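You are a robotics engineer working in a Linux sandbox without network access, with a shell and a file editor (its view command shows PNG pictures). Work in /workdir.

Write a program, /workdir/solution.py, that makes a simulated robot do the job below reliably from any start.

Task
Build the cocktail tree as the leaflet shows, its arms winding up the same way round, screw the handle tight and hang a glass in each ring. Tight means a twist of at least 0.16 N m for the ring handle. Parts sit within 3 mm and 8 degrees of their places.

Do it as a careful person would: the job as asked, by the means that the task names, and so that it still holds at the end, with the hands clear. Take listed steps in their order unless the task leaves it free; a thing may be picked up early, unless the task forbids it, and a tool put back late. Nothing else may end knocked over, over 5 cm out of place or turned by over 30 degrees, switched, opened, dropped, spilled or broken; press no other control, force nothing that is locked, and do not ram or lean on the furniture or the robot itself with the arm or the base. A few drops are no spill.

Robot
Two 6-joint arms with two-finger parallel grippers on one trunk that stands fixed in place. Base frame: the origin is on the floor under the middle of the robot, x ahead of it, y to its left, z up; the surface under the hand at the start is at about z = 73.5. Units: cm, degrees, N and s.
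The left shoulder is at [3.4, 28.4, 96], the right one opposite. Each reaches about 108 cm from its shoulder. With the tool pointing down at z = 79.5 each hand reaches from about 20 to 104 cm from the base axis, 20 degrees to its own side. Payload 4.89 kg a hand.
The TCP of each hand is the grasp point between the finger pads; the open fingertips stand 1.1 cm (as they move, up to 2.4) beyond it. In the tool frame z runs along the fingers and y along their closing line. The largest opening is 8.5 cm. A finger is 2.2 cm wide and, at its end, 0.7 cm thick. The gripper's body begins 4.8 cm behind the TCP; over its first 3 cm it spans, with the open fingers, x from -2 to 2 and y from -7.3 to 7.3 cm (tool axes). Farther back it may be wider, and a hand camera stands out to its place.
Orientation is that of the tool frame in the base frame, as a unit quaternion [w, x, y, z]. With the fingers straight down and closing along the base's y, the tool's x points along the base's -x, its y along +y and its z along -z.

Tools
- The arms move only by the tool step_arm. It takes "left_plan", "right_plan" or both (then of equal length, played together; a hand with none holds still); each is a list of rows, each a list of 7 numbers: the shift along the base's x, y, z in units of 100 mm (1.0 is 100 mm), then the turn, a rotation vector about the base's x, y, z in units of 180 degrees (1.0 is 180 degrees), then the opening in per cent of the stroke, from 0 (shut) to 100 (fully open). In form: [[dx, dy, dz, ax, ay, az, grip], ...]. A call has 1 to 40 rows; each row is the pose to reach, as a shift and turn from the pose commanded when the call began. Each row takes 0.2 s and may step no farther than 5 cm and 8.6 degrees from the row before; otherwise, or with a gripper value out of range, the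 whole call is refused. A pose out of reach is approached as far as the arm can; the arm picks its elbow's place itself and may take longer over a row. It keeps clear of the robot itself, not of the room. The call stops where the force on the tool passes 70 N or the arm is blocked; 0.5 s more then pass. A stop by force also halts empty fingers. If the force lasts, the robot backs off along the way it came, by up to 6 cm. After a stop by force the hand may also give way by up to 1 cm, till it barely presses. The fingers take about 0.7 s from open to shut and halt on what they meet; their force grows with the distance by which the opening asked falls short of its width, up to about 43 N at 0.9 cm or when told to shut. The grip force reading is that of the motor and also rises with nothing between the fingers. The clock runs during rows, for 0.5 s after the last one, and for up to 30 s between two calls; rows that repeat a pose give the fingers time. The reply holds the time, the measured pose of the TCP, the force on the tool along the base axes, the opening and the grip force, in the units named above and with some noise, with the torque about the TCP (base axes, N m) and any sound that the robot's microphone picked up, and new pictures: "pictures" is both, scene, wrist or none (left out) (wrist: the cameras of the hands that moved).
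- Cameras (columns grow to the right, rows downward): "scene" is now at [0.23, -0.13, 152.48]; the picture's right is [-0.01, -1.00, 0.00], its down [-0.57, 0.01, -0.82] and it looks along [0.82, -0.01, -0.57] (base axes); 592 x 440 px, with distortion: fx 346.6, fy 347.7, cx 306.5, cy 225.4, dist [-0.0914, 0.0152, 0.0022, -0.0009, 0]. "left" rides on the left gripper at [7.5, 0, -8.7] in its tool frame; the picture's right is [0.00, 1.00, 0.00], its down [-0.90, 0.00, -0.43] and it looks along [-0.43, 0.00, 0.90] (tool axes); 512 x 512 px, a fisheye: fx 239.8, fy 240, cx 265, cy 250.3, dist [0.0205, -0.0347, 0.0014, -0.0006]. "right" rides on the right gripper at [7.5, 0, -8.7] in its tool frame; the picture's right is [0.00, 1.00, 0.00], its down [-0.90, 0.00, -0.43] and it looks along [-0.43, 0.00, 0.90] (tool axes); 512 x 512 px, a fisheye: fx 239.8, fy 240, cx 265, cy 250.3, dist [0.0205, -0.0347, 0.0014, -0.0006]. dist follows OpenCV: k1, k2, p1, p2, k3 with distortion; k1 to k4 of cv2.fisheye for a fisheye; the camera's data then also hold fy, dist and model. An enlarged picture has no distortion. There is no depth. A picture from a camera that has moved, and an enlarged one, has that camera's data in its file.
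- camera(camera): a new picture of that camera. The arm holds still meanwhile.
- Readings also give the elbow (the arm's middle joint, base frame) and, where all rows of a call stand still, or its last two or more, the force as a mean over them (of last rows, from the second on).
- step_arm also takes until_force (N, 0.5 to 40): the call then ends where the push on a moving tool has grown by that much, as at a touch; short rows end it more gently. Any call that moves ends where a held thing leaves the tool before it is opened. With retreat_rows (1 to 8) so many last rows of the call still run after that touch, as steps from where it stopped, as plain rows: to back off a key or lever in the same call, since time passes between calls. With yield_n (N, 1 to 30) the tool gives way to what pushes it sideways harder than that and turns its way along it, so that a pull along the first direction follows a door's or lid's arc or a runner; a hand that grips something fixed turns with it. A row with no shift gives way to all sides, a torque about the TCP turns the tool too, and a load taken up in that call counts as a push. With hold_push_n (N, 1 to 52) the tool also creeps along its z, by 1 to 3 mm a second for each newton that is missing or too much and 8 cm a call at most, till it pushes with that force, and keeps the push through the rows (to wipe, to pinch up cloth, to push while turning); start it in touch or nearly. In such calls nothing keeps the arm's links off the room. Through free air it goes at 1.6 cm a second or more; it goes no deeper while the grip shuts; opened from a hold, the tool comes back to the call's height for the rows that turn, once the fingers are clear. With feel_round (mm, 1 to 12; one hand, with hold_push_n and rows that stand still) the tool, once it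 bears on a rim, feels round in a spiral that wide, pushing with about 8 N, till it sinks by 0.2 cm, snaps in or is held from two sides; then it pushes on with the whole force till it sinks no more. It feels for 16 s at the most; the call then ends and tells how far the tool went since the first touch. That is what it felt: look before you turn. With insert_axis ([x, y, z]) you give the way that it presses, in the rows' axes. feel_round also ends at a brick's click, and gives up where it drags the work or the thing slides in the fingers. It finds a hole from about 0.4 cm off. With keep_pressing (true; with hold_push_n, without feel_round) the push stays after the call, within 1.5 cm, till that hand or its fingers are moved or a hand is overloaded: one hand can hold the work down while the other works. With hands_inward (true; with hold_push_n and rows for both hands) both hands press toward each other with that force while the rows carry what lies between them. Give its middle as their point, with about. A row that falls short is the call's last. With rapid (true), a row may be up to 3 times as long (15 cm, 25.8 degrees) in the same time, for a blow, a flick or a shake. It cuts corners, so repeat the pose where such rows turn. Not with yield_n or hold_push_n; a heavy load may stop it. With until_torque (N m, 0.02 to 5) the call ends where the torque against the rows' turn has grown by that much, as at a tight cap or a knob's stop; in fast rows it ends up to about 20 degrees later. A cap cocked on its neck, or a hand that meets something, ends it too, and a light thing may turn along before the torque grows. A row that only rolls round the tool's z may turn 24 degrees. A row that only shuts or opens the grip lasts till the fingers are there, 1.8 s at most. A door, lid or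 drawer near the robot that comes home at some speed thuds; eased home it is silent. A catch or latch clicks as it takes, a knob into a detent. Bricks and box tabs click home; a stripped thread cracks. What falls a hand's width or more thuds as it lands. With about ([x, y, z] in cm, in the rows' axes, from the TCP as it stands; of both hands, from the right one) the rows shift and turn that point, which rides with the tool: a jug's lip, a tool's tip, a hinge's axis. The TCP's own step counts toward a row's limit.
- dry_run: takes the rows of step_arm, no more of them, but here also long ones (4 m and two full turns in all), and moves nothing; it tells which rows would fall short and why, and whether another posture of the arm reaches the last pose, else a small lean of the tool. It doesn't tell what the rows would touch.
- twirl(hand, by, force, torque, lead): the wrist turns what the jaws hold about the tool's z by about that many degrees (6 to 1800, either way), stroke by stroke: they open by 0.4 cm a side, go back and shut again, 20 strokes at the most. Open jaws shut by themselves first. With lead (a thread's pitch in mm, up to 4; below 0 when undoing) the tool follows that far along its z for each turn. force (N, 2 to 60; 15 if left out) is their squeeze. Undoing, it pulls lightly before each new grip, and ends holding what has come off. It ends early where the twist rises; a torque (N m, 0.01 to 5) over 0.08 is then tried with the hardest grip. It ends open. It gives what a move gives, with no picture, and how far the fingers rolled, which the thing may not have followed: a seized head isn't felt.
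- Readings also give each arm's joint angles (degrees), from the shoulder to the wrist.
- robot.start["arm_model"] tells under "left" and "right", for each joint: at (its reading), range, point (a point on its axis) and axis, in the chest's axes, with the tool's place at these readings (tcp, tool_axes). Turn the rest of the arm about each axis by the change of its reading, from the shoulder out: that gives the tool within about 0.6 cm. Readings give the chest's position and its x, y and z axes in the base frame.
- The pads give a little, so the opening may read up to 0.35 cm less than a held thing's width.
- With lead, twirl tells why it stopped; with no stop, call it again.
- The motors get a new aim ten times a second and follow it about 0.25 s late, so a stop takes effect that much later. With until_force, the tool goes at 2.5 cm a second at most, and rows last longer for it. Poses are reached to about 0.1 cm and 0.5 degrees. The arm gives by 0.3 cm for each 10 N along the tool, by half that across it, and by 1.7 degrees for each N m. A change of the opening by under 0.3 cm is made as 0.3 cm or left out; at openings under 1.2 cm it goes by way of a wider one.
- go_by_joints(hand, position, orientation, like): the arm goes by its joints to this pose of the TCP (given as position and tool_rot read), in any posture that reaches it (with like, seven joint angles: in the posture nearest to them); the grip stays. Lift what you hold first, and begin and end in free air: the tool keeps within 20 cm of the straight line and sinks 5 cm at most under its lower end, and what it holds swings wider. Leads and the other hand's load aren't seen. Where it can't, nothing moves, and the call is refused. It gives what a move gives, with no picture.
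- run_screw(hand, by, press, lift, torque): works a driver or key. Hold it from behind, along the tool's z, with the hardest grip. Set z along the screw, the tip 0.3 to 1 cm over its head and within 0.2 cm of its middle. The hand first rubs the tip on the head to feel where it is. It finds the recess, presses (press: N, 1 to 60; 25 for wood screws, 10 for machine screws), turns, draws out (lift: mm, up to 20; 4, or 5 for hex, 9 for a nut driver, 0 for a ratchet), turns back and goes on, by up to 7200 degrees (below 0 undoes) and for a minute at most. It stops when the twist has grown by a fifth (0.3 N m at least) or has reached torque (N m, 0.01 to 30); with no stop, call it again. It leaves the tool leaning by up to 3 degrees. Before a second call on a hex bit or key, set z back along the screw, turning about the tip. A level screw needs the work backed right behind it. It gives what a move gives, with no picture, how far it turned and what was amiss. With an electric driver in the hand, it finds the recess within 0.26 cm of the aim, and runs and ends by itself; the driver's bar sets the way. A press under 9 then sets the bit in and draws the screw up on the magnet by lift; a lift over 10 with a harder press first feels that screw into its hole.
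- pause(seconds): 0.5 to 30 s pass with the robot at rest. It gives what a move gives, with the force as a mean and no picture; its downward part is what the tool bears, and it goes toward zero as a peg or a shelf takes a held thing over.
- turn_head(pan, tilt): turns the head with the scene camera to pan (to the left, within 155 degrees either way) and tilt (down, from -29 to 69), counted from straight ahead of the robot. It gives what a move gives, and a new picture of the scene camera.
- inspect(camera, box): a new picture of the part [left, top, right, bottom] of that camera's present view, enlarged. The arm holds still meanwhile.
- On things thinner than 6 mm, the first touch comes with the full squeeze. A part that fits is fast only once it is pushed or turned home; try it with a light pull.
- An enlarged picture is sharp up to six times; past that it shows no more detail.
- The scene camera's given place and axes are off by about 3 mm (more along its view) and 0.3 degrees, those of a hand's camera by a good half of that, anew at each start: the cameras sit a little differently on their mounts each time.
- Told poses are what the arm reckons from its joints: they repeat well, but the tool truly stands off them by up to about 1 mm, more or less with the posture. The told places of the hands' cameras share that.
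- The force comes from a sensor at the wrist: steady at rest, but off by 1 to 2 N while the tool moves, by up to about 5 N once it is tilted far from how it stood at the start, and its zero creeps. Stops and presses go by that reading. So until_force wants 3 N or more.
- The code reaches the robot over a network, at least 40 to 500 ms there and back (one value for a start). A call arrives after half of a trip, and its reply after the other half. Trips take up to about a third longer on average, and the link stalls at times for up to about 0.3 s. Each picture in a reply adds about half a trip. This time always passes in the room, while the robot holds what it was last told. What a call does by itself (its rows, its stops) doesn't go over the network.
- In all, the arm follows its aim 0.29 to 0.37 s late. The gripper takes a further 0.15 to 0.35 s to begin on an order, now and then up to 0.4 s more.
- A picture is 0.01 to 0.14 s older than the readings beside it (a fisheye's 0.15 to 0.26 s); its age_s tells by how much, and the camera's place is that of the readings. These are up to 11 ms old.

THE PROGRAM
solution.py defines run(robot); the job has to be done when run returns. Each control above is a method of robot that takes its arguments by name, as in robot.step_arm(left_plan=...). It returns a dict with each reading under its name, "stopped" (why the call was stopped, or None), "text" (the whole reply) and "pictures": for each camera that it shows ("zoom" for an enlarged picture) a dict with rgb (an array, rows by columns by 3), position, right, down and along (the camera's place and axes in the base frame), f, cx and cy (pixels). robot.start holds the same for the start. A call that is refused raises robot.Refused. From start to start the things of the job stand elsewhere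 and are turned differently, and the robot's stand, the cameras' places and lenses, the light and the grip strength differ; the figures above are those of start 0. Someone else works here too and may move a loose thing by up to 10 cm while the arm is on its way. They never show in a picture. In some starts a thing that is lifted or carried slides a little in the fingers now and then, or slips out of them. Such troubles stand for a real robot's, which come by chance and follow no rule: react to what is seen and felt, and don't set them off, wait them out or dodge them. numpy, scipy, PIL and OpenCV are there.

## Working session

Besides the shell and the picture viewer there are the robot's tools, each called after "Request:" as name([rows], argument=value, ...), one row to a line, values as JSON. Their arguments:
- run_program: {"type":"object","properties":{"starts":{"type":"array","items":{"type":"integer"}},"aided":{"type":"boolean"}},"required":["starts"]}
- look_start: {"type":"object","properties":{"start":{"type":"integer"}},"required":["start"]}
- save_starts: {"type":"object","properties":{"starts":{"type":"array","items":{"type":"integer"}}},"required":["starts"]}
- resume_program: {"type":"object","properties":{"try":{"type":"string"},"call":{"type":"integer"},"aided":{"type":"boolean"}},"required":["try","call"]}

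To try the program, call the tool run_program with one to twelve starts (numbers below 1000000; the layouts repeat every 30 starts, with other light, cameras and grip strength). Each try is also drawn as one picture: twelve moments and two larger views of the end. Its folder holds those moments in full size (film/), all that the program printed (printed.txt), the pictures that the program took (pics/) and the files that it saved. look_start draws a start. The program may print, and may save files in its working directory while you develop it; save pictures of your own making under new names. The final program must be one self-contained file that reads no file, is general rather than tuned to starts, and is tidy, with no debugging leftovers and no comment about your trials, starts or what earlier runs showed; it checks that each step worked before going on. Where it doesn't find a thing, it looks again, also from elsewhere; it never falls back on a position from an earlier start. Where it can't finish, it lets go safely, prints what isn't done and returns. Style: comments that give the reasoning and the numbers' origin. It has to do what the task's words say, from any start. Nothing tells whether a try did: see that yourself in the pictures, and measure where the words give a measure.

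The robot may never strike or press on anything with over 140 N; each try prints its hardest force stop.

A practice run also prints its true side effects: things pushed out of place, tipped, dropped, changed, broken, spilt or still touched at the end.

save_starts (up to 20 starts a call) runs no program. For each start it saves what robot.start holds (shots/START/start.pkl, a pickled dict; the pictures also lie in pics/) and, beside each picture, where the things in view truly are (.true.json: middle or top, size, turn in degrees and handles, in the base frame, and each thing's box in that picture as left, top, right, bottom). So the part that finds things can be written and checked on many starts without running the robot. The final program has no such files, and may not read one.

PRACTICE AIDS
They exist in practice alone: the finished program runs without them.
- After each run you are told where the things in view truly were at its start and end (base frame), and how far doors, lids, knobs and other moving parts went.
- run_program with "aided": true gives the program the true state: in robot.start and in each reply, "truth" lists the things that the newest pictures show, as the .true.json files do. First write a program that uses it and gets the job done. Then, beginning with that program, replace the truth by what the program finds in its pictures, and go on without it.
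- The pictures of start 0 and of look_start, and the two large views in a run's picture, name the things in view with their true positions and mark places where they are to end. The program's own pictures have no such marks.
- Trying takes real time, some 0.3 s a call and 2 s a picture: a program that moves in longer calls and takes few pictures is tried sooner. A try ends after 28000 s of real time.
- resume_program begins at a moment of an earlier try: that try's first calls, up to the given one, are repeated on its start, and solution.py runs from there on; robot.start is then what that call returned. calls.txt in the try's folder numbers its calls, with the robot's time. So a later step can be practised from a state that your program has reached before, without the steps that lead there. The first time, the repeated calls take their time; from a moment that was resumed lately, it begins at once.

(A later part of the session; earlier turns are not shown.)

```bash
cd /workdir && cat build.sh && wc -l src/*.py && cat src/1_shapes.py
```

```text
#!/bin/bash
# usage: ./build.sh [dev files...]
cd /workdir
python3 - "$@" <<'PY'
import sys,glob
parts=[open(f).read().strip('\n') for f in sorted(glob.glob('src/[0-9]_*.py'))+sys.argv[1:]]
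open('solution.py','w').write('\n\n\n'.join(parts)+'\n')
PY
python3 -c "import ast;ast.parse(open('/workdir/solution.py').read())"
  367 src/1_shapes.py
  277 src/2_vision.py
  336 src/3_motion.py
  731 src/4_job.py
 1711 total
"""Build the cocktail tree, screw its handle tight and hang the five glasses.

The leaflet's order, from the marble base up its five-sided post: the long sleeve, an arm
pointing at the builder, four times a short spacer and an arm a fifth of a turn further
counter-clockwise (seen from above), the top collar, the ring handle, a glass in each ring.

Things are found by fitting the outlines of their known shapes to the pictures: roughly with
the head camera, then closely with the camera of the hand that takes them.
Units: cm, degrees and N, in the robot's base frame.
"""
import itertools
from collections import Counter, namedtuple

import cv2
import numpy as np
from scipy.ndimage import map_coordinates
from scipy.spatial import cKDTree
from scipy.spatial.transform import Rotation

UP = np.array([0.0, 0.0, 1.0])


class Setback(Exception):
    """A step went wrong in a way that a fresh look and another attempt may mend."""


def unit(v):
    return v / np.maximum(np.linalg.norm(v, axis=-1, keepdims=True), 1e-9)


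def heading(angle):
    """Level unit vector(s) at this angle from the base's x."""
    a = np.radians(angle)
    return np.stack([np.cos(a), np.sin(a), np.zeros_like(a)], -1)


def bearing(v):
    return np.degrees(np.arctan2(v[1], v[0]))


def wrap(angle, period=360.0):
    return (angle + period / 2) % period - period / 2


def spin(angle):
    """Matrix of a turn about the vertical."""
    return Rotation.from_rotvec(UP * np.radians(angle)).as_matrix()


def level_distance(a, b):
    return np.linalg.norm((np.asarray(a) - b)[..., :2], axis=-1)


# ---------------------------------------------------------------------------------------------
# Shapes. A solid tells its edges as seen from an eye (points with tangents, `gap` apart), which
# points lie inside it (to hide edges), and points on its skin (to keep the hands clear of it).

SKIN_DEPTH = 0.025    # points this close under a surface count as outside: no edge hides itself


def line(a, b, gap):
    count = max(2, int(np.linalg.norm(b - a) / gap))
    share = (np.arange(count)[:, None] + 0.5) / count
    return a + (b - a) * share, np.tile(unit(b - a), (count, 1))


def pentagon(radius, z):
    """Corners (the first one twice) of a pentagon with a flat side towards +x."""
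    return radius * heading(36.0 + 72 * np.arange(6)) + UP * z


def loop(radius, z, five_sided, gap):
    if five_sided:
        return [line(a, b, gap) for a, b in itertools.pairwise(pentagon(radius, z))]
    angles = np.linspace(0, 360, max(8, int(2 * np.pi * radius / gap)), endpoint=False)
    return [(radius * heading(angles) + UP * z, heading(angles + 90))]


class Column:
    """Upright round or five-sided solid. Profile and bore list (radius, z) from the bottom up."""

    def __init__(self, profile, bore=(), five_sided=False, five_sided_bore=False, smooth=False, x=0.0):
        self.profile, self.bore = np.array(profile, float), np.array(bore, float)
        self.five_sided, self.five_sided_bore, self.smooth = five_sided, five_sided_bore, smooth
        self.centre = np.array([x, 0.0, 0.0])

    def edges(self, eye, gap):
        eye = eye - self.centre
        found, cosines = [e for r, z in self.bore for e in loop(r, z, self.five_sided_bore, gap)], []
        for (r0, z0), (r1, z1) in itertools.pairwise(self.profile):
            # A cone's outline runs where the sight lines touch its section at eye level.
            cosines.append((r0 + (r1 - r0) * (eye[2] - z0) / (z1 - z0)) / (np.hypot(*eye[:2]) + 1e-6))
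            half = np.degrees(np.arccos(np.clip(cosines[-1], -1, 1)))
            sides = bearing(eye) + np.array([half, -half]) if abs(cosines[-1]) < 0.97 else []
            found += [line(r0 * heading(a) + UP * z0, r1 * heading(a) + UP * z1, gap)
                      for a in (36.0 + 72 * np.arange(5) if self.five_sided else sides)]
        for k, (r, z) in enumerate(self.profile):
            for points, tangents in loop(r, z, self.five_sided, gap):
                if self.smooth and 0 < k < len(cosines):
                    # A smooth bend shows only where one side of it faces the eye and the other does not.
                    cosine = points @ heading(bearing(eye)) / r
                    shown = (cosine > cosines[k - 1]) != (cosine > cosines[k])
                    points, tangents = points[shown], tangents[shown]
                found.append((points, tangents))
        return [(points + self.centre, tangents) for points, tangents in found]

    def contains(self, points):
        points = points - self.centre
        z = points[..., 2]

        def radius(five_sided):
            if five_sided:
                return (points @ heading(72.0 * np.arange(5)).T).max(-1) / np.cos(np.radians(36))
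            return np.hypot(points[..., 0], points[..., 1])

        outer = np.interp(z, self.profile[:, 1], self.profile[:, 0], left=0, right=0)
        inside = radius(self.five_sided) < outer - SKIN_DEPTH
        if len(self.bore):
            inner = np.interp(z, self.bore[:, 1], self.bore[:, 0])
            inside &= radius(self.five_sided_bore) > inner + SKIN_DEPTH
        return inside

    def skin(self):
        low, high = self.profile[[0, -1], 1]
        levels = np.linspace(low, high, 2 + int(high - low))
        radii = np.interp(levels, self.profile[:, 1], self.profile[:, 0])
        return np.vstack([loop(r, z, False, 1.1)[0][0] for r, z in zip(radii, levels)]) + self.centre


class Bar:
    """Level bar along x, resting on z = 0."""

    def __init__(self, start, end, half_width, height):
        self.low, self.high = np.array([start, -half_width, 0]), np.array([end, half_width, height])

    def edges(self, eye, gap):
        return [line(np.array([self.low[0], y, z]), np.array([self.high[0], y, z]), gap)
                for y in (self.low[1], self.high[1]) for z in (0, self.high[2])]

    def contains(self, points):
        return ((points > self.low + SKIN_DEPTH) & (points < self.high - SKIN_DEPTH)).all(-1)

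    def skin(self):
        return np.vstack([points for points, _ in self.edges(None, 1.0)])


class Hoop:
    """Ring of round wire, standing in the x-z plane."""

    def __init__(self, radius, wire, z):
        self.radius, self.wire, self.centre = radius, wire, UP * z

    def core(self, gap):
        points, tangents = loop(self.radius, 0, False, gap)[0]
        return points[:, [0, 2, 1]] + self.centre, tangents[:, [0, 2, 1]]

    def edges(self, eye, gap):
        points, tangents = self.core(gap)
        sights = unit(points - eye)
        across = unit(np.cross(tangents, sights)) * self.wire
        found = [(points + across, tangents), (points - across, tangents)]
        # Seen edgewise, the ring ends in two round caps, where the wire runs along the sight line.
        along = (tangents * sights).sum(1)
        for end in (along.argmin(), along.argmax()):
            plane = np.array([unit(across[end]), np.cross(sights[end], unit(across[end]))])
            rim, rim_tangents = loop(self.wire, 0, False, gap)[0]
            found.append((points[end] + rim[:, :2] @ plane, rim_tangents[:, :2] @ plane))
        return found

    def contains(self, points):
        x, y, z = np.moveaxis(points - self.centre, -1, 0)
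        return np.hypot(np.hypot(x, z) - self.radius, y) < self.wire - 2 * SKIN_DEPTH

    def skin(self):
        points, _ = self.core(1.0)
        return self.centre + (points - self.centre) * (1 + self.wire / self.radius)


class Fitted:
    """One solid of a part, in the frame of the whole that the part belongs to."""

    def __init__(self, solid, part):
        self.solid, self.part = solid, part

    def edges(self, eye, gap):
        return [(self.part.world(points), tangents @ self.part.rot.T)
                for points, tangents in self.solid.edges(self.part.local(eye), gap)]

    def contains(self, points):
        return self.solid.contains(self.part.local(points))

    def skin(self):
        return self.part.world(self.solid.skin())


# How a toppled part is taken: how high on its axis, its least width there, how far past the axis
# the fingertips go, and how far the hand may bank about the axis till one of them meets the mat.
Hold = namedtuple('Hold', 'height least_width depth bank')


class Kind:
    """A kind of part; its origin is the middle of its underside.

    period: the turn after which it looks the same (0: round). width: across the grip.
    bite: how far below its top the fingertips reach. detail: the piece that close-ups show.
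    guises: ways to move it that leave it looking the same, and offer another grip.
    """

    def __init__(self, name, solids, colour=None, period=0, width=0.0, bite=0.0, detail=None, hold=None):
        self.name, self.solids, self.colour, self.period = name, solids, colour, period
        self.width, self.least_width, self.bite, self.hold = width, width, bite, hold
        self.detail, self.standing, self.guises = detail or self, self, [Thing(self, np.zeros(3))]
        self.skin = np.vstack([solid.skin() for solid in solids])
        low, high = self.skin.min(0), self.skin.max(0)
        self.height, self.middle = high[2], (low + high) / 2
        self.size = np.linalg.norm(self.skin - self.middle, axis=1).max()
        if isinstance(solids[0], Column):
            self.radius, (rim, top) = solids[0].profile[:, 0].max(), solids[0].profile[-1]
            self.face = 0.8 * rim * heading(np.arange(0, 360, 30.0)) + UP * top    # shows its colour


class Fallen(Kind):
    """A part that leans or lies with its top towards +x, rolled about its own axis.

    The origin is on the mat, under where it is taken. `inside` is the part proper in this frame.
    """

    def __init__(self, standing, tilt, roll=90.0):
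        rot, hold = Rotation.from_euler('zy', [roll, tilt], degrees=True).as_matrix(), standing.hold
        outline, _ = Thing(standing, np.zeros(3), rot).outline(np.array([1000.0, 0, 0]), 0.2)
        width = 2 * np.abs(outline[:, 1]).max()
        held = Kind(standing.name, standing.solids, width=width, bite=standing.height - hold.height + hold.depth)
        self.inside = Thing(held, [-hold.height * rot[0, 2], 0, -outline[:, 2].min()], rot)
        super().__init__(f'fallen {standing.name}', [Fitted(solid, self.inside) for solid in standing.solids],
                         standing.colour, period=360, width=width)
        pivot = self.inside.world(UP * hold.height)
        self.bite = self.height - max(pivot[2] - hold.depth, 0.15)
        self.standing, self.radius, self.face = standing, standing.radius, self.inside.world(0.6 * standing.face)
        self.least_width = held.least_width = hold.least_width
        if hold.bank and tilt > 75:
            # A banked hand reaches farther, and stays clear of what stands on one side.
            rolls = Rotation.from_rotvec(np.outer([hold.bank, -hold.bank], heading(0.0)), degrees=True)
            self.guises += [Thing(self, pivot - turn @ pivot, turn) for turn in rolls.as_matrix()]
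            if len(standing.solids[0].profile) == 2:    # a plain tube can be taken by either end
                self.guises += [guise.carried(self.middle * [2, 0, 0], spin(180)) for guise in self.guises]


def in_sight(points, eye, bodies):
    """Which points none of the bodies hides from the eye."""
    seen = np.ones(len(points), bool)
    for body in bodies:
        seen[seen] = ~body.hides(points[seen], eye)
    return seen


class Thing:
    """A part of some kind, at a place and turned by a rotation matrix."""

    def __init__(self, kind, place, rot=np.eye(3), score=0.0):
        self.kind, self.place, self.rot, self.score = kind, np.array(place, float), rot, score

    @property
    def yaw(self):
        return bearing(self.rot[:, 0])

    @property
    def tilt(self):
        return np.degrees(np.arccos(min(1.0, self.rot[2, 2])))

    @property
    def middle(self):
        return self.world(self.kind.middle)

    @property
    def skin(self):
        return self.world(self.kind.skin)

    def world(self, points):
        return points @ self.rot.T + self.place

    def local(self, points):
        return (points - self.place) @ self.rot

    def shifted(self, shift):
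        return Thing(self.kind, self.place + shift, self.rot, self.score)

    def carried(self, place, rot):
        """This thing, given in some frame, when that frame stands at place and rot."""
        return Thing(self.kind, rot @ self.place + place, rot @ self.rot, self.score)

    def seen_from(self, place, rot):
        """This thing in the frame that stands at place and rot."""
        return self.carried(-place @ rot, rot.T)

    def hides(self, points, eye):
        """Which points the eye cannot see for this thing."""
        sight = unit(eye - points)
        along = ((self.middle - points) * sight).sum(1)
        miss = np.linalg.norm(points + sight * along[:, None] - self.middle, axis=1)
        near = (miss < self.kind.size + 0.5) & (along > -self.kind.size)
        hidden = np.zeros(len(points), bool)
        if near.any():
            # Fine steps next to the point, where its own body is, then even ones across the thing.
            across = along[near, None] + np.arange(-self.kind.size, self.kind.size, 0.25)
            close = np.tile([0.08, 0.16, 0.28], (near.sum(), 1))
            steps = np.hstack([close, np.maximum(across, 0.08)])
            probes = self.local(points[near, None] + sight[near, None] * steps[..., None])
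            hidden[near] = np.any([solid.contains(probes).any(1) for solid in self.kind.solids], 0)
        return hidden

    def outline(self, eye, gap, others=()):
        """Points and tangents of the edges that the eye sees, with others in the way."""
        edges = [e for solid in self.kind.solids for e in solid.edges(self.local(eye), gap)]
        points = self.world(np.vstack([e[0] for e in edges]))
        tangents = np.vstack([e[1] for e in edges]) @ self.rot.T
        # An edge that runs along the sight line has no direction in the picture.
        seen = np.linalg.norm(np.cross(tangents, unit(points - eye)), axis=1) > 0.25
        seen[seen] = in_sight(points[seen], eye, [self, *others])
        return points[seen], tangents[seen]


# The kit's measures, read from enlarged pictures of the hand cameras.
BASE_HEIGHT = 2.65
POST_TOP = 23.7       # above the mat; the threaded stud begins here
STUD_TOP = 25.9
POST_RADIUS = 0.855   # to its corners; the arms' holes are 0.03 wider, the spacers' 0.05
ARM_LENGTH = 8.5      # from the hub's axis to the middle of the ring
RING_HEIGHT = 0.5
GLASS_DROP = 7.05     # a glass's cone meets the ring's bore this far above its foot

STUD = Column([(0.385, POST_TOP), (0.385, STUD_TOP - 0.1), (0.29, STUD_TOP)])
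ARM_HUB = Column([(1.6, 0), (1.6, 2)], [(0.885, 0), (0.885, 2)], five_sided_bore=True)
ARM_RING = Column([(2.55, 0), (2.55, RING_HEIGHT)], [(2.1, 0), (2.1, RING_HEIGHT)], x=ARM_LENGTH)

POST_END = Kind('post', [Column([(POST_RADIUS, POST_TOP - 0.5), (0.48, POST_TOP)], five_sided=True), STUD],
                period=72)
HUB = Kind('hub', [ARM_HUB, Bar(1.6, 2.6, 0.36, RING_HEIGHT)], period=360)

BASE = Kind('base', [Column([(7, 0.45), (7, 2.25), (6.6, BASE_HEIGHT)]),
                     Column([(0.8, BASE_HEIGHT), (0.8, POST_TOP - 0.4)]), STUD],
            'white', width=1.55, bite=5.2, detail=POST_END)
SLEEVE = Kind('long sleeve', [Column([(1.6, 0), (1.6, 7.5)], [(0.9, 7.38), (1.02, 7.5)])],
              'dark', width=3.2, bite=2.4, hold=Hold(6.2, 3.2, 0.7, 19))
SPACER = Kind('short spacer', [Column([(1.6, 0), (1.6, 1)], [(0.9, 0.12), (1.02, 1)])],
              'dark', width=3.2, bite=0.86)
# The fingertips stay 0.2 above the spoke, so the hub can be taken from any side.
ARM = Kind('ring arm', [ARM_HUB, Bar(1.6, 6.0, 0.36, RING_HEIGHT), ARM_RING],
           'brass', period=360, width=3.2, bite=1.3, detail=HUB)
COLLAR = Kind('top collar', [Column([(1.8, 0), (1.8, 0.8)], [(0.44, 0.08), (0.47, 0.8)])],
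              'white', width=3.6, bite=0.66)
# Taken by its round hub, which centres it; the ring stands edgewise between the fingers.
HANDLE = Kind('ring handle', [Column([(1.28, 0), (1.28, 1.48), (0.88, 2.17)]), Hoop(2.07, 0.39, 3.95)],
              'brass', period=180, width=2.6, bite=5.85, hold=Hold(3.95, 0.78, 1.0, 0))
GLASS_PROFILE = (1.93, 0), (1.93, 0.1), (0.58, 0.5), (0.36, 1), (0.36, 3.48), (2.71, 8.2), (2.7, 10)
GLASS = Kind('glass', [Column(GLASS_PROFILE, [(0, 3.8), (2.51, 10)], smooth=True)],
             width=5.4, bite=2.1, hold=Hold(9.1, 5.4, 1.0, 27))
FOOT = Kind('foot', [Column(GLASS_PROFILE[:5], smooth=True)])
RING = Kind('ring', [Column(ARM_RING.profile, ARM_RING.bore)])
PEG = Kind('peg', [Column([(0.35, 0), (0.35, 1)])])    # fixed in the mat; the handle comes standing on it

# Large and plain things are sought first, as what is found hides what lies behind it. A toppled
# handle rests on its hub and its ring, a glass on its foot's rim and its bowl.
SOUGHT = [BASE, SLEEVE, Fallen(SLEEVE, 90), ARM, HANDLE, Fallen(HANDLE, 101), COLLAR, SPACER,
          GLASS, Fallen(GLASS, 84.6)]

STACK = [SLEEVE, ARM] + [SPACER, ARM] * 4 + [COLLAR]
KIT = STACK + [HANDLE] + [GLASS] * 5
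```

```bash
cd /workdir && cat tmp/gbias.py && diff -r tmp/src_037 src
```

```text
import sys,time,re,types; sys.path.insert(0,'/workdir/tmp')
from gfit import *
O=types.ModuleType('O'); exec('\n\n'.join(open(f).read() for f in sorted(glob.glob('tmp/src_037/[0-9]_*.py'))),O.__dict__)
JO=O.Job(R)
items=[]
for d in sorted(glob.glob('runs/03[268]_start*')):
    Z=devlib.zoom_of_call(d); T=open(d+'/log.txt').read()
    mounts=[np.array(m.split(),float) for m in re.findall(r'mount \[(.*?)\]',T)]
    for part in T.split('TAKE ')[1:]:
        h=re.match(r'(\w+) glass \[.*-> glass \[(.*?)\] lean (\S+)',part)
        m=re.search(r'c(\d+) SEE glass \[(.*?)\].*moved \[(.*?)\].*\n\s+LOAD.*\n\s+c(\d+) SEE ring \[(.*?)\].*moved \[(.*?)\]',part)
        if h and m: 
            v=lambda s:np.array(s.split(),float)
            items.append((Z[int(m[1])],Z[int(m[4])],h[1]=='right',mounts[h[1]=='right'],v(m[2])-v(m[3]),v(m[5]),int(h[3]),v(m[6])[2],part.count('LOAD')))
def fit(M,Jb,it):
    f,fr,side,mount,exp,ring,lean=it[:7]; Hh=Jb.hands[int(side)]; shot=devlib.load(f)
    rot=np.array([shot[a] for a in('right','down','along')]).T@Hh.camera_axes; place=np.array(shot['position'])-rot@Hh.camera_place
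    Hh.reply={Hh.side+'_position':place,Hh.side+'_tool_rot':np.roll(Rotation.from_matrix(rot).as_quat(),1),Hh.side+'_width':5.3}
    Hh.look=lambda point,radius,others=():M.Picture(shot,rot@mount,others)
    Hh.load=M.Thing(M.GLASS,exp).seen_from(place,rot); Jb.check_load(Hh)
    yaw=M.bearing(rot[:,1])-90
    return (Hh.held.place-exp)@M.spin(yaw)
def one(it): return np.r_[fit(O,JO,it),fit(S,J,it)]
if __name__=='__main__':
    with Pool(2) as P: r=np.array(P.map(one,items))
    L=np.array([it[6] for it in items])
    for l in sorted(set(L)):
        x=r[L==l]; mad=lambda a:1.48*np.median(abs(a-np.median(a,0)),0)
        print('lean',l,len(x),'old',np.median(x[:,:3],0),mad(x[:,:3]),'new',np.median(x[:,3:],0),mad(x[:,3:]),'diff',np.median(x[:,3:]-x[:,:3],0),mad(x[:,3:]-x[:,:3]))
    print('ring dz',np.median([it[7] for it in items]),np.std([it[7] for it in items]))
    print([(it[0][5:16],x.round(2)) for it,x in zip(items,r) if it[8]>1])
diff -r tmp/src_037/1_shapes.py src/1_shapes.py
82c82
<     def __init__(self, profile, bore=(), five_sided=False, five_sided_bore=False, x=0.0):
---
>     def __init__(self, profile, bore=(), five_sided=False, five_sided_bore=False, smooth=False, x=0.0):
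84c84
<         self.five_sided, self.five_sided_bore = five_sided, five_sided_bore
---
>         self.five_sided, self.five_sided_bore, self.smooth = five_sided, five_sided_bore, smooth
89,90c89
<         found = [e for r, z in self.profile for e in loop(r, z, self.five_sided, gap)]
<         found += [e for r, z in self.bore for e in loop(r, z, self.five_sided_bore, gap)]
---
>         found, cosines = [e for r, z in self.bore for e in loop(r, z, self.five_sided_bore, gap)], []
92,99c91,104
<             if self.five_sided:
<                 sides = 36.0 + 72 * np.arange(5)
<             else:
<                 # A cone's outline runs where the sight lines touch its section at eye level.
<                 cosine = (r0 + (r1 - r0) * (eye[2] - z0) / (z1 - z0)) / (np.hypot(*eye[:2]) + 1e-6)
<                 half = np.degrees(np.arccos(np.clip(cosine, -1, 1)))
<                 sides = bearing(eye) + np.array([half, -half]) if abs(cosine) < 0.97 else []
<             found += [line(r0 * heading(a) + UP * z0, r1 * heading(a) + UP * z1, gap) for a in sides]
---
>             # A cone's outline runs where the sight lines touch its section at eye level.
>             cosines.append((r0 + (r1 - r0) * (eye[2] - z0) / (z1 - z0)) / (np.hypot(*eye[:2]) + 1e-6))
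>             half = np.degrees(np.arccos(np.clip(cosines[-1], -1, 1)))
>             sides = bearing(eye) + np.array([half, -half]) if abs(cosines[-1]) < 0.97 else []
>             found += [line(r0 * heading(a) + UP * z0, r1 * heading(a) + UP * z1, gap)
>                       for a in (36.0 + 72 * np.arange(5) if self.five_sided else sides)]
>         for k, (r, z) in enumerate(self.profile):
>             for points, tangents in loop(r, z, self.five_sided, gap):
>                 if self.smooth and 0 < k < len(cosines):
>                     # A smooth bend shows only where one side of it faces the eye and the other does not.
>                     cosine = points @ heading(bearing(eye)) / r
>                     shown = (cosine > cosines[k - 1]) != (cosine > cosines[k])
>                     points, tangents = points[shown], tangents[shown]
>                 found.append((points, tangents))
239c244
<             if len(standing.solids) == 1:    # a plain tube can be taken by either end
---
>             if len(standing.solids[0].profile) == 2:    # a plain tube can be taken by either end
349,350c354,355
< FOOT = Kind('foot', [Column([(1.92, 0.1), (0.55, 0.55)]), Column([(0.37, 0.55), (0.37, 3.5)])])
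< GLASS = Kind('glass', [Column([(0.4, 3.5), (2.7, 8.3), (2.7, 10)], [(0, 3.8), (2.5, 10)]), *FOOT.solids],
---
> GLASS_PROFILE = (1.93, 0), (1.93, 0.1), (0.58, 0.5), (0.36, 1), (0.36, 3.48), (2.71, 8.2), (2.7, 10)
> GLASS = Kind('glass', [Column(GLASS_PROFILE, [(0, 3.8), (2.51, 10)], smooth=True)],
351a357
> FOOT = Kind('foot', [Column(GLASS_PROFILE[:5], smooth=True)])
diff -r tmp/src_037/2_vision.py src/2_vision.py
8c8
< # In wide pictures the clear glasses score 0.48 to 0.63 and the other parts more, but print and wood
---
> # In wide pictures a clear glass scores 0.5 to 0.65 and the other parts more, but print and wood
11c11,12
< # Close-ups tell them apart: two thirds of a part's fitted outline lie on edges, a third of a likeness's.
---
> # Close-ups tell them apart: over two thirds of a part's fitted outline lie on edges, of a likeness's
> # seldom a half.
179c180,187
<     return refine([picture], found, 0.12, rise, tilt)
---
>     found = refine([picture], found, 0.12, rise, tilt)
>     # The search knows nothing of tilt, so a tilted outline starts far off; pull for as long as it gains.
>     while tilt:
>         nearer = refine([picture], refine([picture], found, 0.3, rise, tilt), 0.12, rise, tilt)
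>         if nearer.score < found.score + 0.02:
>             break
>         found = nearer
>     return found
251,252c259,260
< def take_stock(pictures, wanted, area, height, accept):
<     """The best matches for the wanted kinds and counts, upright or fallen, that `accept` agrees to."""
---
> def take_stock(pictures, wanted, area, height, verify):
>     """The best matches for the wanted kinds and counts, upright or fallen, as `verify` returns them."""
265,266c273
<                 if accept(thing):
<                     best.append(thing)
---
>                 best += filter(None, [verify(thing)])
diff -r tmp/src_037/4_job.py src/4_job.py
129,130c129,130
<     def believable(self, thing):
<         """Whether a match is the real thing. In doubt a hand checks, from high over any clutter."""
---
>     def verify(self, thing):
>         """The real thing behind a match, or None. In doubt a hand checks, from high over any clutter."""
132c132
<             return thing.score > FAIR_MATCH and not isinstance(thing.kind, Fallen)
---
>             return thing if thing.score > FAIR_MATCH and not isinstance(thing.kind, Fallen) else None
134c134
<             return True
---
>             return thing
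137c137,138
<         return self.close_up(hand, thing, self.tree + self.loose).score > SURE_FIT
---
>         seen = self.close_up(hand, thing, self.tree + self.loose)
>         return seen if seen.score > SURE_FIT else None
163c164
<             self.note(take_stock(pictures, self.missing(), area, self.mat, self.believable))
---
>             self.note(take_stock(pictures, self.missing(), area, self.mat, self.verify))
495a497,498
>         # They may have been mistaken, so the next survey is to seek them afresh.
>         self.loose = [thing for thing in self.loose if thing not in things]
716d718
<         steps += [('clear the hands', self.clear_hands)]
719,722c721,725
<         if steps:
<             if not self.attempt(self.clear_hands):
<                 self.attempt(self.let_go)
<             print('not done:', '; '.join(step[0] for step in steps))
---
>         undone = [step[0] for step in steps]
>         if not (self.attempt(self.clear_hands) or self.attempt(self.let_go)):
>             undone.append('clear the hands')
>         if undone:
>             print('not done:', '; '.join(undone))
```

```bash
cd /workdir && cat src/2_vision.py
```

```text
# ---------------------------------------------------------------------------------------------
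# Vision

DIRECTIONS = 12       # edge directions told apart when searching
# An outline scores about 0.6 where it lies on its thing and 0.1 on bare mat. What is hidden or off
# the picture counts in between, so that it neither proves nor disproves anything.
UNSEEN = 0.3
# In wide pictures a clear glass scores 0.5 to 0.65 and the other parts more, but print and wood
# grain come to 0.5 as well.
FAINT_MATCH, FAIR_MATCH, SURE_MATCH = 0.45, 0.52, 0.6
# Close-ups tell them apart: over two thirds of a part's fitted outline lie on edges, of a likeness's
# seldom a half.
FAIR_FIT, SURE_FIT = 0.5, 0.6


class Picture:
    """An enlarged (so undistorted) picture and its edges. `others` are known to be in view."""

    def __init__(self, shot, mount_error=np.zeros(3), others=()):
        self.rgb, self.others = shot['rgb'], list(others)
        self.eye = np.asarray(shot['position']) + mount_error
        self.axes = np.array([shot['right'], shot['down'], shot['along']])
        self.focal, self.centre = shot['f'], np.array([shot['cx'], shot['cy']])
        self.limit = np.array(self.rgb.shape[1::-1]) - 1
        self.smooth = cv2.GaussianBlur(self.rgb.astype(np.float32), (0, 0), 1.0)
        # Logarithms make edges independent of exposure and colour cast; the 40 calms dark grain.
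        tone = np.log(self.smooth + 40)
        gx, gy = (cv2.Sobel(tone, cv2.CV_32F, *order) / 8 for order in ((1, 0), (0, 1)))
        self.tensor = (gx * gx - gy * gy).sum(2), 2 * (gx * gy).sum(2)
        # The calmest quarter of the picture shows the grain; an edge has to stand out from it.
        self.faint = max(0.010, 3.0 * np.percentile(np.hypot(*self.tensor), 25) ** 0.5)
        self.maps = {}

    def project(self, points):
        local = (points - self.eye) @ self.axes.T
        return local[..., :2] / np.maximum(local[..., 2:], 0.1) * self.focal + self.centre

    def scale(self, point):
        """Pixels per cm at a point."""
        return self.focal / ((point - self.eye) @ self.axes[2])

    def shows(self, pixels, border=0):
        return ((pixels >= border) & (pixels <= self.limit - border)).all(-1)

    def off_centre(self, point):
        return np.linalg.norm(self.project(point) - self.limit / 2)

    def normals(self, points, tangents):
        along = unit(self.project(points + 0.01 * tangents) - self.project(points))
        return np.stack([-along[:, 1], along[:, 0]], 1)

    def strength(self, angle, pixels=None):
        """Contrast across an edge whose normal has this angle, less the contrast along it."""
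        a, b = self.tensor if pixels is None else (
            map_coordinates(t, [pixels[..., 1], pixels[..., 0]], order=1) for t in self.tensor)
        return np.sqrt(np.maximum(a * np.cos(2 * angle) + b * np.sin(2 * angle), 0))

    def edge_maps(self, slack):
        """For each direction, how sure (0 to 1) an edge is within `slack` pixels."""
        if slack not in self.maps:
            disc = cv2.getStructuringElement(cv2.MORPH_ELLIPSE, (2 * slack + 1,) * 2)
            maps = []
            for k in range(DIRECTIONS):
                strength = self.strength(np.pi * k / DIRECTIONS).astype(np.float32)
                sure = strength ** 2 / (strength ** 2 + (1.5 * self.faint) ** 2)
                # Where edges crowd (print, wood grain), one more of them proves little.
                sure = np.maximum(sure - 0.6 * cv2.blur(sure, (8 * slack + 13,) * 2), 0)
                maps.append(cv2.GaussianBlur(cv2.dilate(sure, disc), (0, 0), 0.5 * slack))
            self.maps[slack] = np.array(maps)
        return self.maps[slack]

    def colour_mask(self, colour):
        """Pixels of a part's colour, judged against the grey mat."""
        if colour not in self.maps:
            tone = np.log(self.smooth + 5)
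            cast = np.abs(tone - tone[..., 1:2]).max(2)
            grey = (cast < 0.25) & (self.smooth[..., 1] > 60) & (self.smooth[..., 1] < 215)
            mat = np.median(tone[grey], 0) if grey.any() else np.median(tone)
            red, green, blue = np.moveaxis(tone - mat, 2, 0)
            self.maps.update(dark=green < -0.35,
                             white=(green > 0.15) & (blue - green > -0.2),
                             brass=(blue - green < -0.3) & (red - green < 0.6 * (green - blue)))
        return self.maps[colour]

    def sample(self, image, points, *layer):
        """The image's values at the points."""
        pixels = self.project(points)
        column, row = np.moveaxis(np.clip(np.rint(pixels), 0, self.limit).astype(int), -1, 0)
        return np.where(self.shows(pixels), image[(*layer, row, column)], UNSEEN)


def match(picture, thing, shifts, slack, count=120, others=None):
    """How well the thing's outline lies on edges (0 to 1) at each shift, within slack (cm)."""
    points, tangents = thing.outline(picture.eye, np.clip(thing.kind.size / 12, 0.15, 0.6))
    some = np.linspace(0, len(points) - 1, min(count, len(points))).astype(int)
    points, normals = points[some], picture.normals(points[some], tangents[some])
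    seen = in_sight(points, picture.eye, picture.others if others is None else others)
    direction = np.rint(np.arctan2(normals[:, 1], normals[:, 0]) / np.pi * DIRECTIONS).astype(int) % DIRECTIONS
    maps = picture.edge_maps(max(1, round(slack * picture.scale(thing.middle))))
    return np.concatenate([np.where(seen, picture.sample(maps, points + batch[:, None], direction), UNSEEN).mean(1)
                           for batch in np.array_split(shifts, 1 + len(shifts) // 4000)])


def grid(half_x, half_y, step):
    """Level shifts that fill a rectangle about the origin."""
    x, y = (step * np.arange(-int(half / step), int(half / step) + 1) for half in (half_x, half_y))
    return np.stack(np.meshgrid(x, y, [0.0]), -1).reshape(-1, 3)


def search(picture, thing, reach, step, turns=(0,), rises=(0,)):
    """The best match for a thing within `reach` of where it is thought to be."""
    shifts = np.vstack([grid(reach, reach, step) + UP * rise for rise in rises])
    best = Thing(thing.kind, thing.place, thing.rot, -1.0)
    for turn in turns:
        turned = Thing(thing.kind, thing.place, spin(turn) @ thing.rot)
        scores = match(picture, turned, shifts, 0.5 * step)
        if scores.max() > best.score:
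            best = Thing(thing.kind, thing.place + shifts[scores.argmax()], turned.rot, scores.max())
    return best


def edge_offsets(picture, points, normals, reach):
    """Pixels from each point to the best edge along its normal, and whether there is one."""
    steps = np.arange(-np.ceil(reach) - 1, np.ceil(reach) + 1.1, 0.5)
    probes = picture.project(points)[:, None] + steps[:, None] * normals[:, None]
    strength = picture.strength(np.arctan2(normals[:, 1:], normals[:, :1]), probes)
    before, here, after = strength[:, :-2], strength[:, 1:-1], strength[:, 2:]
    # Any clear ridge counts nearly as much as the strongest, so the nearest tends to win.
    merit = ((here >= before) & (here > after) & (here > picture.faint)) * (
        here / (here + 3 * picture.faint) * np.exp(-0.5 * (steps[1:-1] / reach) ** 2))
    index = np.arange(len(points)), merit.argmax(1)
    bend = np.minimum(before[index] - 2 * here[index] + after[index], -1e-9)
    between = np.clip(0.5 * (before[index] - after[index]) / bend, -0.5, 0.5)
    return steps[1:-1][index[1]] + 0.5 * between, merit[index] > 0


def refine(pictures, thing, slack, rise=0.0, tilt=0.0):
    """Pull the outline onto the edges, starting within `slack` of them.

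    rise (cm) and tilt (degrees) tell how far the thing may differ in height and from its present
    axis. The result's score is the share of the outline that lies on an edge.
    """
    start, kind = thing, thing.kind
    # Expected spread of shift and turn; the edges' own is taken as 0.1 cm, as their errors go together.
    spread = np.maximum([1, 1, rise, *np.radians([tilt, tilt, 10 if kind.period else 0])], 1e-5)
    for reach in slack * np.array([1, 1, 0.7, 0.5, 0.35, 0.25, 0.15, 0.15]):
        rows, offsets, weights, close = [], [], [], []
        for picture in pictures:
            scale = picture.scale(thing.middle)
            points, tangents = thing.outline(picture.eye, max(0.06, 6 / scale), picture.others)
            shown = picture.shows(picture.project(points), 4)
            points, normals = points[shown], picture.normals(points[shown], tangents[shown])
            pixels = max(reach * scale, 2.5)
            offset, found = edge_offsets(picture, points, normals, pixels)
            moved = picture.project(points[:, None] + 0.01 * np.eye(3)) - picture.project(points)[:, None]
            slope = (moved * normals[:, None]).sum(2) / (0.01 * scale)
            rows.append(np.hstack([slope, np.cross(points - thing.middle, slope)]))
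            offsets.append(offset / scale)
            weights.append(found / (1 + (2 * offset / pixels) ** 2) ** 2)
            close.append(found & (np.abs(offset) < max(1.5, 0.02 * scale)))
        rows, offsets, weights, close = map(np.concatenate, (rows, offsets, weights, close))
        if len(rows) < 20:
            return Thing(kind, start.place, start.rot, 0.0)
        gone = np.r_[thing.middle - start.middle, Rotation.from_matrix(thing.rot @ start.rot.T).as_rotvec()]
        weighted = rows.T * weights / 0.1 ** 2
        step = np.linalg.solve(weighted @ rows + np.diag(spread ** -2), weighted @ offsets - gone / spread ** 2)
        rot = Rotation.from_rotvec(step[3:]).as_matrix() @ thing.rot
        thing = Thing(kind, thing.middle + step[:3] - rot @ kind.middle, rot, close.mean())
    return thing


def locate(picture, thing, reach, turn=0.0, rise=0.0, tilt=0.0):
    """Search a close picture for the thing, within reach and rise (cm) and turn (degrees)."""
    step = max(0.05, reach / 12)
    turn_step = np.degrees(1.5 * step / thing.kind.size) if thing.kind.period else 0.0
    turns = np.linspace(-turn, turn, 1 + 2 * int(np.ceil(turn / turn_step))) if turn_step else (0,)
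    found = search(picture, thing, reach, step, turns, 0.3 * np.arange(-int(rise / 0.3), int(rise / 0.3) + 1))
    if step > 0.1:
        found = search(picture, found, step, step / 3, {-0.4 * turn_step, 0, 0.4 * turn_step})
    found = refine([picture], found, 0.12, rise, tilt)
    # The search knows nothing of tilt, so a tilted outline starts far off; pull for as long as it gains.
    while tilt:
        nearer = refine([picture], refine([picture], found, 0.3, rise, tilt), 0.12, rise, tilt)
        if nearer.score < found.score + 0.02:
            break
        found = nearer
    return found


def crowded(thing, others):
    """Whether the thing would stand where another one is."""
    return any(level_distance(thing.place, other.place) < 0.8 * (thing.kind.radius + other.kind.radius)
               for other in others)


def find_upset(picture, thing, height):
    """Search a close picture for a thing that may rest near its place, at this height, in any way."""
    standing, place, tries = thing.kind.standing, [*thing.middle[:2], height], []
    for tilt, roll in itertools.product(range(12, 109, 12), range(0, standing.period or 1, 30)):
        kind = Fallen(standing, tilt, roll)
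        turns = np.linspace(0, 360, 1 + int(24 * np.sin(np.radians(tilt))), endpoint=False)
        tries.append(search(picture, Thing(kind, place), 2.5 + level_distance(kind.middle, 0), 0.4, turns))
    fits = [refine([picture], refine([picture], seen, 0.3, 0.3, 8), 0.12, 0.3, 8)
            for seen in sorted(tries, key=lambda seen: -seen.score)[:8]]
    seen = max(fits, key=lambda seen: seen.score)
    part = seen.kind.inside.carried(seen.place, seen.rot)
    upright = locate(picture, Thing(standing, place), 2.5, standing.period / 2)
    if part.tilt < 5 or upright.score > seen.score:
        return upright
    roll, tilt, direction = Rotation.from_matrix(part.rot).as_euler('zyz', degrees=True)
    kind = Fallen(standing, tilt, roll)
    return Thing(kind, part.place - spin(direction) @ kind.inside.place, spin(direction), seen.score)


def coloured(picture, thing, shifts):
    """The share of the thing's face that has its colour, at each shift."""
    faces = thing.world(thing.kind.face) + shifts[:, None]
    return picture.sample(picture.colour_mask(thing.kind.colour), faces).mean(1)


def settle(picture, thing, reach):
    """Fit a thing that is within `reach` and a few degrees in a wide picture, and score it."""
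    kind, here = thing.kind, np.zeros((1, 3))
    thing = search(picture, thing, reach, 0.15, np.arange(-6, 7, 2) if kind.period else (0,))
    thing = refine([picture], thing, 0.2)
    thing.score = match(picture, thing, here, 0.08, 200)[0]
    if kind.colour:
        thing.score *= min(1.0, coloured(picture, thing, here)[0] / 0.7)
    return thing


def candidates(picture, kind, area, height, most):
    """The likeliest things of a kind in an area of the table."""
    turns = np.arange(0, kind.period or 1, 8.0)
    # What stands is first sought by its round hub alone; what lies has to be tried at every turn.
    shape, probes, step = (kind, turns, 0.5) if isinstance(kind, Fallen) else (
        Kind('hub', kind.solids[:1]) if kind.period else kind, [0], 0.25)
    places = np.r_[area.mean(0), height] + grid(*(area[1] - area[0]) / 2, step)
    places = places[picture.shows(picture.project(places + kind.middle[2] * UP))]
    if kind.colour:
        # Colour rules out nearly all places before the outline is tried.
        shares = [coloured(picture, Thing(kind, np.zeros(3), spin(turn)), places) for turn in probes]
        places = places[np.max(shares, 0) > 0.55]
    if not len(places):
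        return []
    middle, found = places.mean(0), []
    scores = np.max([match(picture, Thing(shape, middle, spin(turn)), places - middle, 0.5 * step, 60, others=())
                     for turn in probes], 0)
    while len(found) < most and len(places) and scores.max() > UNSEEN:
        thing = Thing(kind, places[scores.argmax()])
        rest = level_distance(places, thing.place) > 1.6 * kind.radius
        places, scores = places[rest], scores[rest]
        centre = thing.place[None] + kind.middle[2] * UP
        if not crowded(thing, picture.others) and in_sight(centre, picture.eye, picture.others)[0]:
            found.append(settle(picture, search(picture, thing, 0.5, 0.25, turns), 0.3))
    return found


def take_stock(pictures, wanted, area, height, verify):
    """The best matches for the wanted kinds and counts, upright or fallen, as `verify` returns them."""
    found = []
    for kind in SOUGHT:
        best, tried = [], []
        count = wanted[kind.standing] - sum(thing.kind.standing is kind.standing for thing in found)
        offered = [thing for picture in pictures if count
                   for thing in candidates(picture, kind, area, height, count + 2)]
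        for thing in sorted(offered, key=lambda thing: -thing.score):
            if len(best) == count or len(tried) == count + 8 or thing.score < FAINT_MATCH:
                break
            again = any(level_distance(thing.place, other.place) < 1 for other in tried)
            if not again and not crowded(thing, best + pictures[0].others):
                tried.append(thing)
                best += filter(None, [verify(thing)])
        for picture in pictures:
            picture.others += best
        found += best
    return found
```

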